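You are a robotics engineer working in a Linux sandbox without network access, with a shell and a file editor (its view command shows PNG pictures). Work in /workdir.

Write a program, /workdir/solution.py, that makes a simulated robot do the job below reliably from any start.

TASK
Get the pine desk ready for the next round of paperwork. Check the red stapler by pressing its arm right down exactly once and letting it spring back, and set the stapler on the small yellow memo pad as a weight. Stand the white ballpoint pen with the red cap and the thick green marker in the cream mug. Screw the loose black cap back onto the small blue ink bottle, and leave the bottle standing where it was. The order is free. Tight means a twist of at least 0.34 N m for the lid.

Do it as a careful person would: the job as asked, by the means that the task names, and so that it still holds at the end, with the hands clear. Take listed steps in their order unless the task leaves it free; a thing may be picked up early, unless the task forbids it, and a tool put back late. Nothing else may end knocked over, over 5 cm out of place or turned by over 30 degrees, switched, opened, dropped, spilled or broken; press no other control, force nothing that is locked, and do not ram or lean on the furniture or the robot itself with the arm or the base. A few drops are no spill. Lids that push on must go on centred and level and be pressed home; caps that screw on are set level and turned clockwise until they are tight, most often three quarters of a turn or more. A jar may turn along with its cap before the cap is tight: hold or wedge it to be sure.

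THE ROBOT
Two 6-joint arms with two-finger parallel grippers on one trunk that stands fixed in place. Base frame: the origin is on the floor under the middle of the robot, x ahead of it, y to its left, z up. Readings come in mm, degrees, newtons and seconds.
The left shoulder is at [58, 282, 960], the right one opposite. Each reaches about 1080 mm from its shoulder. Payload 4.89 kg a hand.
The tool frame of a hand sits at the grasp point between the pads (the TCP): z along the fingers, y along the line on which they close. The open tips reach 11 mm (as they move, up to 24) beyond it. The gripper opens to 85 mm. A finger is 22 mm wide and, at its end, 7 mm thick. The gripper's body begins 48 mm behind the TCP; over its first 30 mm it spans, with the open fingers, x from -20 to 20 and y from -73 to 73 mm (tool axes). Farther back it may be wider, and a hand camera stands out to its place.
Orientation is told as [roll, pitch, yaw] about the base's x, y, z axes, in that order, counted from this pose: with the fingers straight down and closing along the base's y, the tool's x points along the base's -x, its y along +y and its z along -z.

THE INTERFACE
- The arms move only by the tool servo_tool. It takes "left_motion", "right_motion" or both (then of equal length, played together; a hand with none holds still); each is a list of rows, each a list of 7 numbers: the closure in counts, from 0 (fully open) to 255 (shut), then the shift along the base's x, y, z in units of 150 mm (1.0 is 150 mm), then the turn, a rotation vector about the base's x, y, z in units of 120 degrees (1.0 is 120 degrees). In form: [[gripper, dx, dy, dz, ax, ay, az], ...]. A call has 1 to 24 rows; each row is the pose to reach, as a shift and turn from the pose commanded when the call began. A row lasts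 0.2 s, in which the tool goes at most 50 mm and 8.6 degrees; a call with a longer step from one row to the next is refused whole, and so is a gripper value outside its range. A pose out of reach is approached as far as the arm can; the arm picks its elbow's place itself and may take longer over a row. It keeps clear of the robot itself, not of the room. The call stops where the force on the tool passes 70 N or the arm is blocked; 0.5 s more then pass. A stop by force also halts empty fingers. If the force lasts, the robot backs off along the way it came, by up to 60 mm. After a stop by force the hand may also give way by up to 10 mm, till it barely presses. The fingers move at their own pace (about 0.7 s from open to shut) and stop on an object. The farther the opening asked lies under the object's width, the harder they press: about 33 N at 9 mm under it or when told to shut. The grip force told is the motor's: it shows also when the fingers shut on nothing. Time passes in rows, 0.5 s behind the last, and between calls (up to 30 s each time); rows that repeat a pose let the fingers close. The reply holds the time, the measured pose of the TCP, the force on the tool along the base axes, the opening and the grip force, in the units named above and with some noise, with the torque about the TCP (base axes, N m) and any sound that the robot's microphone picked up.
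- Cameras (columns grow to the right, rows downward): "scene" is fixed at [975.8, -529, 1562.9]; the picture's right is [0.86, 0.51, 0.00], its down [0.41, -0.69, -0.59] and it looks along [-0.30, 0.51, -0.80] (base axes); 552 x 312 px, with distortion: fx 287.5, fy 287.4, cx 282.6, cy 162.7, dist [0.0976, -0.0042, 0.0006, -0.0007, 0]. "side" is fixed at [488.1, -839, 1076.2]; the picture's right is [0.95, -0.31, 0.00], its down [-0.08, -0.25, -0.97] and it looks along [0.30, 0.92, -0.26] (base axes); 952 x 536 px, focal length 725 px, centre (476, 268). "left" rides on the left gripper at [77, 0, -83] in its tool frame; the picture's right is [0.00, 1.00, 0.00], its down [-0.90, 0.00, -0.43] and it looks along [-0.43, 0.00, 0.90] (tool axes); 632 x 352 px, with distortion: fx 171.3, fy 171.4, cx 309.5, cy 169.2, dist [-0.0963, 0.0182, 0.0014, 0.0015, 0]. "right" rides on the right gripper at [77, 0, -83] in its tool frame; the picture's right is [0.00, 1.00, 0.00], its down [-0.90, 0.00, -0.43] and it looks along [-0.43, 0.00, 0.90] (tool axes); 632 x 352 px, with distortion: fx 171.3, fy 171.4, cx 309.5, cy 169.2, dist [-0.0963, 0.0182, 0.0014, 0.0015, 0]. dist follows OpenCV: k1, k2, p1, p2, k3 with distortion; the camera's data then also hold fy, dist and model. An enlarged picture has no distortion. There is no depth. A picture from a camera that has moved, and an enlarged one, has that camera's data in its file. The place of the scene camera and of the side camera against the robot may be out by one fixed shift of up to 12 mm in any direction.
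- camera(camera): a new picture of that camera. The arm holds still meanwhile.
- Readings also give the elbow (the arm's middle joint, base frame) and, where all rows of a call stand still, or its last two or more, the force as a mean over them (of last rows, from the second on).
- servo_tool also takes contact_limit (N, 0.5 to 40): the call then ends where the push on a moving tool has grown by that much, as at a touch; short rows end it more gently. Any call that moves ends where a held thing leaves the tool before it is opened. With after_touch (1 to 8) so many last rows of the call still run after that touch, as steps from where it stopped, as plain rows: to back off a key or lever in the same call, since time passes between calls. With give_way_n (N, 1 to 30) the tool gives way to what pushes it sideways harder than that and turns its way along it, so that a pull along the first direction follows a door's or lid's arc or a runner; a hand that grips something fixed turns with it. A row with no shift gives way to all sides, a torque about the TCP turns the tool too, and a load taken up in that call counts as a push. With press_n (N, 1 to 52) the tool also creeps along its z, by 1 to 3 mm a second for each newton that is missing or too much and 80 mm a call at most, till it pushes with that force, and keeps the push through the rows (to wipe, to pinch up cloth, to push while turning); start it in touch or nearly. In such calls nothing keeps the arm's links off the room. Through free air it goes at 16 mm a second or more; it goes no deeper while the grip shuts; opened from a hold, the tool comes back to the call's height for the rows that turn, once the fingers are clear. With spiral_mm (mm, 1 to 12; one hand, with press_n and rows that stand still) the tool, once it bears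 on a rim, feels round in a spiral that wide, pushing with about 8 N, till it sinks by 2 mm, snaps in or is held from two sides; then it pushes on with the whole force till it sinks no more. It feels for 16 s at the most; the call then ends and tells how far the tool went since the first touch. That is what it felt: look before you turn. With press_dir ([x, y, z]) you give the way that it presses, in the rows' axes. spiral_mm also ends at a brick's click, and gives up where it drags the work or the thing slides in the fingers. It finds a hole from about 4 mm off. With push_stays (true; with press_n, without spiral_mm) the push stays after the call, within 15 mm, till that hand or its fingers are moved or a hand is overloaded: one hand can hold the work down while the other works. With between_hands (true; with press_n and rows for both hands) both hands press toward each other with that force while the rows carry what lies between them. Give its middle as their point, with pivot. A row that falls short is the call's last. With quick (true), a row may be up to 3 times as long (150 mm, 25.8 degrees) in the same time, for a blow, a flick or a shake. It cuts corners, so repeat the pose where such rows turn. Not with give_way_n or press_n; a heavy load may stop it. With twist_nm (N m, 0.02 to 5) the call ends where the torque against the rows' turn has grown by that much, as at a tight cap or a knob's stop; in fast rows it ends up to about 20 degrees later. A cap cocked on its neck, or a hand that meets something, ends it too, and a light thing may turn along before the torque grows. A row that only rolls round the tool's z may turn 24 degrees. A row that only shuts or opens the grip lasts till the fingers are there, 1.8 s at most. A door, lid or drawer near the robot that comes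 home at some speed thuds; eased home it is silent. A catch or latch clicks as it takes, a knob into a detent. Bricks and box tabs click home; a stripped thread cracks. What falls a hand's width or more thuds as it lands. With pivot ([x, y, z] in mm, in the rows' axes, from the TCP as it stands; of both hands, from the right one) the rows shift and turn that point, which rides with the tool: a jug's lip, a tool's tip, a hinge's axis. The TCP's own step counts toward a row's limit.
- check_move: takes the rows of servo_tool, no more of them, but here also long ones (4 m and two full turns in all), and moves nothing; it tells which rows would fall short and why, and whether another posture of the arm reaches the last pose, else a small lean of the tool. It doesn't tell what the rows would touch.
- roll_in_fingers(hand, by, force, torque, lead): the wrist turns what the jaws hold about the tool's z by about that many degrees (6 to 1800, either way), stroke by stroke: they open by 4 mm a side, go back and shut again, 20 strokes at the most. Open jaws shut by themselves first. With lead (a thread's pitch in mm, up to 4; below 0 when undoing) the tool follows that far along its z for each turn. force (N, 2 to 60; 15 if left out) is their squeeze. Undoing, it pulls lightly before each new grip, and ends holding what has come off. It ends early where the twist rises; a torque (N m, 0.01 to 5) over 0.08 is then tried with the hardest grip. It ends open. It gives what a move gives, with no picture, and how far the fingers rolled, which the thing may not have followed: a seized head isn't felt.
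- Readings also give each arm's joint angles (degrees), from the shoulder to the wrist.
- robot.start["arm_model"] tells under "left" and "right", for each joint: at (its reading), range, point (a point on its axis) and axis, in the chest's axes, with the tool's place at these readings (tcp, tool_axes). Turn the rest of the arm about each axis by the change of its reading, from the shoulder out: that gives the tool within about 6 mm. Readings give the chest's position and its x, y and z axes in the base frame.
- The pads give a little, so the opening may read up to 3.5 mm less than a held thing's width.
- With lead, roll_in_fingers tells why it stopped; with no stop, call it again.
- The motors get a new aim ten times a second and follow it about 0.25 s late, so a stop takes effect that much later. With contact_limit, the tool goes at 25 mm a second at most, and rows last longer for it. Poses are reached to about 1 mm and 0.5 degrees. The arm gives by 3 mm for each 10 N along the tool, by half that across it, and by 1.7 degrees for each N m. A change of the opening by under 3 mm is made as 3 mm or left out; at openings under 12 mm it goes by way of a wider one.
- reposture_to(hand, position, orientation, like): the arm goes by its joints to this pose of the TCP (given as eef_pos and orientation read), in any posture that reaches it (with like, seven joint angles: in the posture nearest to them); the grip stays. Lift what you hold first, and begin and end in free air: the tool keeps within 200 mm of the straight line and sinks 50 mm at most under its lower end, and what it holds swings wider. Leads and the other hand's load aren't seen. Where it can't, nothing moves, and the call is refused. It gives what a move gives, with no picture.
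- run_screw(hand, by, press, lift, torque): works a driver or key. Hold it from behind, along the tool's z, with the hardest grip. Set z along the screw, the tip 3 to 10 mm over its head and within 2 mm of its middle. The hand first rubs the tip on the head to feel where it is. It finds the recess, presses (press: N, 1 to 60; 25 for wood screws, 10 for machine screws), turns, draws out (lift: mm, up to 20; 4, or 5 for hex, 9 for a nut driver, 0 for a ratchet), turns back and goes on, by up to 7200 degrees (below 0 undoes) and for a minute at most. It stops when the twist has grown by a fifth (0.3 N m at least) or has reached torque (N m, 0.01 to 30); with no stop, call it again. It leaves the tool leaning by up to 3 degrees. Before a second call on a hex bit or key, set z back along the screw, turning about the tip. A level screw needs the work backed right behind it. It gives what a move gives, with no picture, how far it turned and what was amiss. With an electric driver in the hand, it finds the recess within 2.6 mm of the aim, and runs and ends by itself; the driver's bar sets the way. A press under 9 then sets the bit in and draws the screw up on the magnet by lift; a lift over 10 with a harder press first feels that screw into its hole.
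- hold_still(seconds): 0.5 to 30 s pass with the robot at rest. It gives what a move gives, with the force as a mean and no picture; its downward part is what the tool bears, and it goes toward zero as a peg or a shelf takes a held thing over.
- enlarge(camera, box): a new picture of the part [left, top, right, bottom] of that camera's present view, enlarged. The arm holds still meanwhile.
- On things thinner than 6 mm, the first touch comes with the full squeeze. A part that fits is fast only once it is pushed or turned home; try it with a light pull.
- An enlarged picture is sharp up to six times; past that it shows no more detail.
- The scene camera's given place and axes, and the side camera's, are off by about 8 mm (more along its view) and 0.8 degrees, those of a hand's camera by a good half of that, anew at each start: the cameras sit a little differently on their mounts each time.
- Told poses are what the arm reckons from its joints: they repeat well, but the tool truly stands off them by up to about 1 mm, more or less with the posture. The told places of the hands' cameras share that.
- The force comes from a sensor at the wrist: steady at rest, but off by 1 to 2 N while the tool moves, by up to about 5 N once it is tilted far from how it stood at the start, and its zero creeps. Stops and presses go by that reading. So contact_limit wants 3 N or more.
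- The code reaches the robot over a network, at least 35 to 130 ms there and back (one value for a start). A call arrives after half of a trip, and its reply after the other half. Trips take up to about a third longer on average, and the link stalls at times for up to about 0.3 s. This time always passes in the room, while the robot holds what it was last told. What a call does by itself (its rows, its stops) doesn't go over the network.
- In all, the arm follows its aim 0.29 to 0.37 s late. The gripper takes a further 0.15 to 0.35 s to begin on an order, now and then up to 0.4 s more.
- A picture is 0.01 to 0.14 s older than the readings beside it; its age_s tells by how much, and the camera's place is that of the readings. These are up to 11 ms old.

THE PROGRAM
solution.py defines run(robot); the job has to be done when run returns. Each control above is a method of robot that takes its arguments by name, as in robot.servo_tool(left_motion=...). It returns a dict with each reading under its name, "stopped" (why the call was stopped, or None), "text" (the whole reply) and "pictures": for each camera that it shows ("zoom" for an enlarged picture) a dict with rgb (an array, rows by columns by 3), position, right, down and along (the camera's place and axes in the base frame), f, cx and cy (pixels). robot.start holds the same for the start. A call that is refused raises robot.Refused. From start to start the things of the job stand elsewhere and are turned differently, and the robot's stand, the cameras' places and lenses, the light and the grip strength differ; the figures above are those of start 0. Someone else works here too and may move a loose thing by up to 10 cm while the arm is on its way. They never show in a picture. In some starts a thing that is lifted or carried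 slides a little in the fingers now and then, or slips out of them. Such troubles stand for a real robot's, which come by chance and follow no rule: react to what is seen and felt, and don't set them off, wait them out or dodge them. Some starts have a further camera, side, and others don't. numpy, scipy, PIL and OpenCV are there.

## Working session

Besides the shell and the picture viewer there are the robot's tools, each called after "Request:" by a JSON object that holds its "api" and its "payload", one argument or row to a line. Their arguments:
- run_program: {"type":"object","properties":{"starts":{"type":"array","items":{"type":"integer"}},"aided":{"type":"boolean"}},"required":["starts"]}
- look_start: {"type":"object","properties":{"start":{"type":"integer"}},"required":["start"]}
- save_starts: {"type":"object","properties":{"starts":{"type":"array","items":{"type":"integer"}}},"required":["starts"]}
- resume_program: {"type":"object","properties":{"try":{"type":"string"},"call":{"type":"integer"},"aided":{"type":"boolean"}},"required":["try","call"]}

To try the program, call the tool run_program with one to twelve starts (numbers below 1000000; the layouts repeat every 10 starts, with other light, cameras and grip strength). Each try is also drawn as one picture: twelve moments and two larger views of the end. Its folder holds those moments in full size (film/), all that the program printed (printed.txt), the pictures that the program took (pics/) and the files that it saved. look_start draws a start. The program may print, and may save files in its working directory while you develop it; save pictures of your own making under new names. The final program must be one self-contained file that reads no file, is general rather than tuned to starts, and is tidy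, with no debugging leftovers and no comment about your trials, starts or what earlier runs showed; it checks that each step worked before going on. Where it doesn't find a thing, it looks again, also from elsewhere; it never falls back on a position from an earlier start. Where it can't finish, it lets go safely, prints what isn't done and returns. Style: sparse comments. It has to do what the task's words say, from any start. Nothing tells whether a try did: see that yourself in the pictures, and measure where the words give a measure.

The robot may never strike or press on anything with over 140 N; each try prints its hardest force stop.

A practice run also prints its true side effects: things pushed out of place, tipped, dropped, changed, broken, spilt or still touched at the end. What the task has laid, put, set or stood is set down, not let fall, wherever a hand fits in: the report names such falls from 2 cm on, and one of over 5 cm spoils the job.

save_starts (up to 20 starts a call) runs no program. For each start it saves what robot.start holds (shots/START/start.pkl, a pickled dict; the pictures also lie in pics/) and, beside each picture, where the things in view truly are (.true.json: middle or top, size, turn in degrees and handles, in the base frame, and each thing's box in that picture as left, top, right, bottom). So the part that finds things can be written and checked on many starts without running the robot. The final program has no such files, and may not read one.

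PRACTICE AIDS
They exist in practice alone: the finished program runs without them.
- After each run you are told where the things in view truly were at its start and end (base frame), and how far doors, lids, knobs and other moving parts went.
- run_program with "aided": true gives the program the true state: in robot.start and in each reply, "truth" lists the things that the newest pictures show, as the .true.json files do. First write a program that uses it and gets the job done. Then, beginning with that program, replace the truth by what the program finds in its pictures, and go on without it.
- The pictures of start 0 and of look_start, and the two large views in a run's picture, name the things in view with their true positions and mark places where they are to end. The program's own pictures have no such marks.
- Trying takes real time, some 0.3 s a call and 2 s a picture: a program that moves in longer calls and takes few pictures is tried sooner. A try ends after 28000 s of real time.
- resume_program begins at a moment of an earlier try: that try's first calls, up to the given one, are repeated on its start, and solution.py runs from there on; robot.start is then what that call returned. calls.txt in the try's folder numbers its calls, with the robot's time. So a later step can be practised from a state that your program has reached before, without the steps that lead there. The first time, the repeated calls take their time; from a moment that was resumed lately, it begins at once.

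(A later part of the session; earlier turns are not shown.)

```bash
cd /workdir && sed -n 951,1281p final.py
```

```text
        self.let_go(arm)
        arm.move(arm.drawn_in(raised(arm.pose, height_of(name) + 16)))


TRIES = 6
SNUG, TIGHT_ENOUGH, TIGHT = 0.18, 0.38, 0.56
CAP_SEAT, CAP_PLAY = 48.0, 0.8
STROKE, TIGHTENING_STROKE = 110.0, 60.0
STAPLER_NOSE = np.array([-59.0, 0.0, 54.0])
PEN_LEAN = 22.0


def any_turn(place, toll):
    """Targets for a round thing, at this toll for each degree that it ends turned by."""
    return [(toll * abs(yaw), Pose(place, turn(UP, yaw))) for yaw in range(-180, 180, 30)]


def arc(pose, centre, angle):
    return [swung(pose, centre, part) for part in np.linspace(0, angle, int(abs(angle) / 7.5) + 2)]


class Job(Hands):
    """The steps of the job and the checks of their results."""

    def __init__(self, robot):
        super().__init__(robot)
        self.failures = Failed, robot.Refused
        self.loose = set(SHAPES)
        self.bottle_home = None
        self.upset = self.capped = self.tight = self.pressed = self.checked = False

    def find(self, name):
        if name not in self.desk.things:
            raise Failed(f"the {name} is not in sight")
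        return self.desk.things[name]

    def overhead(self, name):
        """An arm, the thing, and a pose from which that arm's camera looks down on it."""
        thing = self.find(name)
        arm = min(self.arms, key=lambda arm: apart(arm.base, thing.p))
        R = attitude(bearing(thing.p - arm.base))
        return arm, thing, arm.drawn_in(Pose(thing.p + (height_of(name) + 190) * UP - R @ CAMERA, R))

    def carry(self, name, targets, support=None):
        arm = self.pick(self.find(name), targets)
        self.set_down(arm, self.landing(arm, targets), support)

    def station(self, toll, yaws, cost):
        """Have the bottle stand where cost(place, yaw) is low, moving it if that is worth the toll; returns the yaw."""
        bottle = self.find("bottle")
        if self.bottle_home is None:
            self.bottle_home = bottle.p
        options = [(0.2 * abs(yaw), bottle.p, yaw) for yaw in yaws]
        for spot in self.desk.spots():
            if self.desk.crowding(spheres_of("bottle", Pose(spot, bottle.R))[None], "bottle") == 0:
                options += [(toll + 0.2 * (apart(spot, bottle.p) + abs(yaw)), spot, yaw) for yaw in yaws]
        place, yaw = cheapest(options, cost, "work on the bottle")
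        if place is not bottle.p:
            self.carry("bottle", any_turn(place, 1))
        return yaw

    def screw_cap(self):
        if "cap" in self.desk.things or not self.capped:
            self.start_cap()
        self.tighten_cap()

    def start_cap(self):
        """Set the cap on the neck and start it on the thread with one hand."""
        def seat(grip, place, yaw):
            return compose(Pose(place + CAP_SEAT * UP, turn(UP, yaw)), grip)

        def cost(arm, grip, place, yaw):
            start = seat(grip, place, yaw)
            poses = [raised(start, 20), *arc(start, place, -STROKE)[::3]]
            return self.strain(arm, poses, 50.0, "bottle", "cap") + 0.1 * abs(arm.roll(poses[4]))

        def plan(bottle, grip, arms):
            options = [(0, arm, grip, bottle.p, yaw) for arm in arms for yaw in yaws]
            arm, *choice = cheapest(options, cost, "turn the cap")
            return arm, seat(*choice)

        self.loose.add("cap")
        cap = self.find("cap")
        upright, yaws = pinch("cap", 6 * UP, 0, 0, 1.5), range(-180, 180, 30)
        self.station(1000, yaws, lambda *at: min(cost(arm, upright, *at) for arm in self.arms))
        self.aim(self.find("bottle"), 30, lambda bottle: plan(bottle, upright, self.arms))
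        bottle = self.find("bottle")
        arm = self.pick(cap, any_turn(bottle.p + CAP_SEAT * UP, 0))
        _, pose = plan(bottle, arm.load.grip, [arm])
        self.travel(arm, raised(pose, 20))
        self.confirm(arm, bottle)
        self.capped = True
        self.seat_cap(arm, pose)
        self.catch_thread(arm)

    def seat_cap(self, arm, pose):
        """Dab the cap on the rim, each time where the neck most likely is, until it sinks over it."""
        def dab(shift):
            trial = Pose(pose.p + shift, pose.R)
            arm.move(raised(trial, 9))
            if not arm.feel(raised(trial, -14), step=2.0):
                raise Failed("the cap missed the bottle")
            return arm.measured.p - pose.p

        shifts = np.mgrid[-5:5.1:0.25, -5:5.1:0.25, :1].reshape(3, -1).T
        belief = (1 + (shifts ** 2).sum(1) / 5) ** -3
        near = cdist(shifts, shifts) < CAP_PLAY
        reached = dab(5 * pose.R[:, 1])  # well off centre, to feel the rim's height
        for _ in range(36):
            best = np.argmax(near @ belief)
            rim, reached = reached[2], dab(shifts[best])
            if reached[2] < rim - 2.5:
                return
            belief[np.hypot(*(shifts - reached)[:, :2].T) < CAP_PLAY] *= 0.1
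            belief[near[best]] *= 0.7
        dab(0)

    def catch_thread(self, arm):
        """Press and turn the cap. It is let go only if the bottle then comes along a little way up and aside."""
        centre = carried(arm, arm.pose).p
        bottle = self.find("bottle")._replace(p=np.r_[centre[:2], self.desk.z])
        arm.move(*arc(raised(arm.pose, -7), centre, -STROKE))
        above, aside = raised(arm.pose, 19), 14 * arm.pose.R[:, 1]
        arm.move(above, Pose(above.p + aside, above.R), step=5.0)
        view = self.glance(arm, bottle)
        arm.move(above, step=5.0)
        if match(view, bottle) >= match(view, bottle._replace(p=bottle.p + aside + 13 * UP)):
            raise Failed("the cap did not catch the thread")
        arm.feel(raised(arm.pose, -22), step=3.0)
        self.let_go(arm)
        self.loose.discard("cap")
        arm.move(arm.drawn_in(raised(arm.pose, 25)))

    def tighten_cap(self):
        """Hold the bottle with the right hand and tighten the cap with the left, the two leaning apart."""
        def poses(place, yaw):
            frame = Pose(place, turn(UP, yaw))
            return compose(frame, pinch("bottle", 16 * UP, 80, 45, 4)), compose(frame, pinch("cap", 49 * UP, -70, 35, 41))

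        def cost(place, yaw):
            hold, twist = poses(place, yaw)
            stroke = arc(twist, place, -TIGHTENING_STROKE)[::3]
            return (self.strain(self.right, [hold, raised(hold, 70)], 64.0, "bottle")
                    + self.strain(self.left, [raised(twist, 35), *stroke], 52.0, "bottle"))

        yaw = self.station(60, range(-45, 46, 15), cost)
        self.right.opening = 64.0
        self.straddle(*self.aim(self.find("bottle"), 70, lambda bottle: (self.right, poses(bottle.p, yaw)[0])), 70, 64.0)
        self.shut_on(self.right, "bottle")
        bottle = self.find("bottle")
        self.right.load = Load(bottle, compose(inverse(bottle), self.right.pose), np.empty((0, 4)))
        self.straddle(self.left, poses(bottle.p, yaw)[1], 35, 44.0)
        self.wring(self.left, self.right, bottle.p)
        self.tight = True
        self.withdraw()

    def wring(self, arm, holder, centre):
        """Turn the cap home. The twist is read at the hand that holds the bottle, as a sensor at rest reads truer."""
        start, zero = arm.pose, holder.twist(centre, 3.0)
        twist, turned, firm_steps = 0.0, TIGHTENING_STROKE, 0
        for _ in range(72):
            if turned == TIGHTENING_STROKE:
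                arm.jaws(44.0)
                arm.move(start)
                self.capped = False
                self.shut_on(arm, "cap")
                self.capped, turned = True, 0.0
            turned = min(turned + (3 if twist > SNUG else 10), TIGHTENING_STROKE)
            arm.move(swung(start, centre, -turned))
            twist = holder.twist(centre) - zero
            firm_steps += twist >= TIGHT_ENOUGH
            if twist >= TIGHT or firm_steps == 5:  # a weak grip slips before the twist gets any higher
                return
        raise Failed("the cap does not get tight")

    def bottle_in_place(self):
        return self.bottle_home is None or apart(self.inspect(*self.overhead("bottle")).p, self.bottle_home) < 9

    def return_bottle(self):
        self.carry("bottle", any_turn(self.bottle_home, 3))

    def press_stapler(self):
        def plan(stapler):
            options = [(abs(tilt) + 0.3 * apart(stapler.p, arm.base), arm,
                        compose(stapler, backed(Pose(STAPLER_NOSE, attitude(yaw, tilt)), tip_reach(0))))
                       for arm in self.arms for yaw in (0, 180) for tilt in range(-24, 25, 8)]
            return cheapest(options, lambda arm, pose: 0.1 * abs(arm.roll(pose))
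                            + self.strain(arm, [raised(pose, 20), raised(pose, -12)], 0.0, "stapler"), "press the stapler")

        if self.pressed:
            return
        arm, top = self.aim(self.find("stapler"), 20, plan)
        stapler = self.find("stapler")
        arm.opening = 60.0
        self.travel(arm, raised(top, 20))
        arm.move(raised(top, 5))
        self.confirm(arm, stapler)
        arm.jaws(0.0)
        self.push_once(arm)
        arm.move(raised(top, 20), step=10.0)

    def push_once(self, arm):
        """Push the stapler's arm down, step by step, until it gives no more; then feel it follow the fingers up."""
        rest, start, touches = arm.force, arm.pose, []
        push, stalled = np.zeros(3), False
        while not stalled and np.linalg.norm(push) < 60 and arm.measured.p[2] > start.p[2] - 26:
            stopped = arm.follow([Pose(arm.pose.p + [*push[:2] / 8, -4.0], start.R)] * 2)
            push = arm.force - rest
            if push[2] > 3:
                touches.append(arm.measured.p)
                self.pressed |= touches[0][2] - touches[-1][2] > 8
                stalled = self.pressed and touches[-2][2] - touches[-1][2] < 0.5
            if stopped:
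                break
        if not stalled:
            raise Failed("the stapler's arm did not come to its stop")
        arm.move(Pose(touches[0] - 4 * UP, start.R), step=10.0)
        self.checked = arm.force[2] - rest[2] > 1.5

    def stapler_on_pad(self):
        if "stapler" not in self.loose:
            arm, stapler, pose = self.overhead("stapler")
            view = self.view_of(arm, stapler, pose)
            if stays(view, stapler) and stays(behind(view, stapler), self.find("pad")):
                return True
            self.loose |= {"stapler", "pad"}
            self.survey(self.loose)
        return False

    def weigh_pad(self):
        pad = self.inspect(*self.overhead("pad"))
        self.carry("stapler", [(60 * abs(heading(yaw)[0]), compose(pad, Pose(PAD_HEIGHT * UP, turn(UP, yaw))))
                               for yaw in range(0, 360, 30)], pad)
        self.loose -= {"stapler", "pad"}

    def in_mug(self, name):
        arm, mug, pose = self.overhead("mug")
        mug = self.inspect(arm, mug, pose)
        if name in self.loose and name in self.desk.things:
            return False
        for shift in [0, *(40 * heading(yaw) for yaw in (60, 180, 300))]:
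            if leaning := standing(self.view_of(arm, mug, Pose(pose.p + shift, pose.R)), name, mug):
                self.desk.note(leaning)
                self.loose.discard(name)
                return True
        self.loose.add(name)
        self.desk.lose(name)
        return False

    def stand_in_mug(self, name):
        """Take the pen or marker near one end and lower it, leaning, until it is on the mug's floor."""
        mug = self.find("mug")
        arm = self.pick(self.find(name))
        grip = arm.load.grip
        outward = -np.sign(grip.p[0]) * heading(0)
        tip = (outward * PEN_LENGTH / 2 + WIDTHS[name] / 2 * UP - grip.p) @ grip.R
        tilt = np.degrees(np.arccos(outward @ grip.R[:, 2])) - PEN_LEAN
        hover = MUG_HEIGHT + 15

        def cost(low):
            way = [raised(low, dz) for dz in np.linspace(0, hover, 5)]
            return self.snagged(low) + self.strain(arm, way, arm.width + 20, "mug")

        options = [(abs(side) + 0.1 * abs(yaw), Pose(mug.p + turn(UP, yaw) @ [-14, side, MUG_FLOOR] - R @ tip, R))
                   for yaw in range(-90, 91, 15) for side in (0, -9, 9, -16, 16) for R in [attitude(yaw, tilt)]]
        low, = cheapest(options, cost, "reach the mug")
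        self.travel(arm, raised(low, hover))
        try:
            if arm.feel(low, 3.0, 5.0) and arm.pose.p[2] > low.p[2] + 25:
                raise Failed(f"the {name} did not go into the mug")
            self.confirm(arm, mug)
        except Failed:
            self.snags.append(low)
            arm.move(raised(low, hover), step=15.0)
            raise
        self.desk.note(carried(arm, arm.pose))
        self.loose.discard(name)
        self.let_go(arm)
        arm.move(backed(arm.pose, 50), step=20.0)

    def withdraw(self):
        """Put back what is held and take both hands clear."""
        for arm in self.arms:
            if arm.rests():
                continue
            arm.jaws(arm.opening)
            if arm.load and abs(arm.width - WIDTHS[arm.load.origin.name]) > 4.5:
                self.desk.lose(arm.load.origin.name)
            elif arm.load and arm.load.origin.name not in self.desk.things:
                arm.move(arm.drawn_in(raised(arm.pose, 15)))
                self.set_down(arm, compose(arm.load.origin, arm.load.grip), hover=60)
            self.let_go(arm)
            arm.follow(arm.path(arm.pose, arm.drawn_in(raised(arm.pose, 60)), 20.0))
            self.park(arm)

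    def achieve(self, holds, act):
        """Act until the check holds; after a failure, withdraw and look over the desk anew."""
        for left in range(TRIES, -1, -1):
            try:
                if self.upset:
                    self.withdraw()
                    if self.surveys:
                        self.survey(self.loose)
                    self.upset = False
                if holds():
                    return True
                if left:
                    act()
            except self.failures as why:
                print(f"Setback: {why}")
                self.upset = True
        return False


def run(robot):
    job = Job(robot)
    goals = {
        "screw the cap tight": (lambda: job.tight, job.screw_cap),
        "leave the ink bottle where it was": (job.bottle_in_place, job.return_bottle),
        "check the stapler": (lambda: job.checked, job.press_stapler),
        "set the stapler on the memo pad": (job.stapler_on_pad, job.weigh_pad),
        "stand the marker in the mug": (lambda: job.in_mug("marker"), lambda: job.stand_in_mug("marker")),
        "stand the pen in the mug": (lambda: job.in_mug("pen"), lambda: job.stand_in_mug("pen")),
    }
    undone = list(goals)
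    if job.achieve(lambda: job.surveys, job.get_bearings):
        for _ in range(2):  # the second round sees to it that everything still holds
            undone = [goal for goal, steps in goals.items() if not job.achieve(*steps)]
    if not job.achieve(lambda: all(arm.rests() for arm in job.arms), job.withdraw):
        undone.append("take the hands clear")
    print("\n".join(f"Not done: {goal}" for goal in undone) or "The desk is ready.")
```

```bash
cd /workdir && cmp final.py solution.py && echo "solution.py == final.py"; for d in runs/041_start6*; do echo "== $d"; cat $d/printed.txt; grep -ihE "thud|crack|leaves|left the" $d/calls.txt | cut -c1-220; done
```

```text
solution.py == final.py
== runs/041_start60
The desk is ready.
== runs/041_start61
Setback: the right arm was stopped: stopped in row 4 (right hand): the held thing left the tool; the commanded pose is now the measured one
The desk is ready.
== runs/041_start62
The desk is ready.
== runs/041_start63
The desk is ready.
== runs/041_start64
The desk is ready.
== runs/041_start65
The desk is ready.
== runs/041_start66
The desk is ready.
== runs/041_start67
Setback: the pen is no longer under the hand
The desk is ready.
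== runs/041_start68
The desk is ready.
== runs/041_start69
The desk is ready.
```

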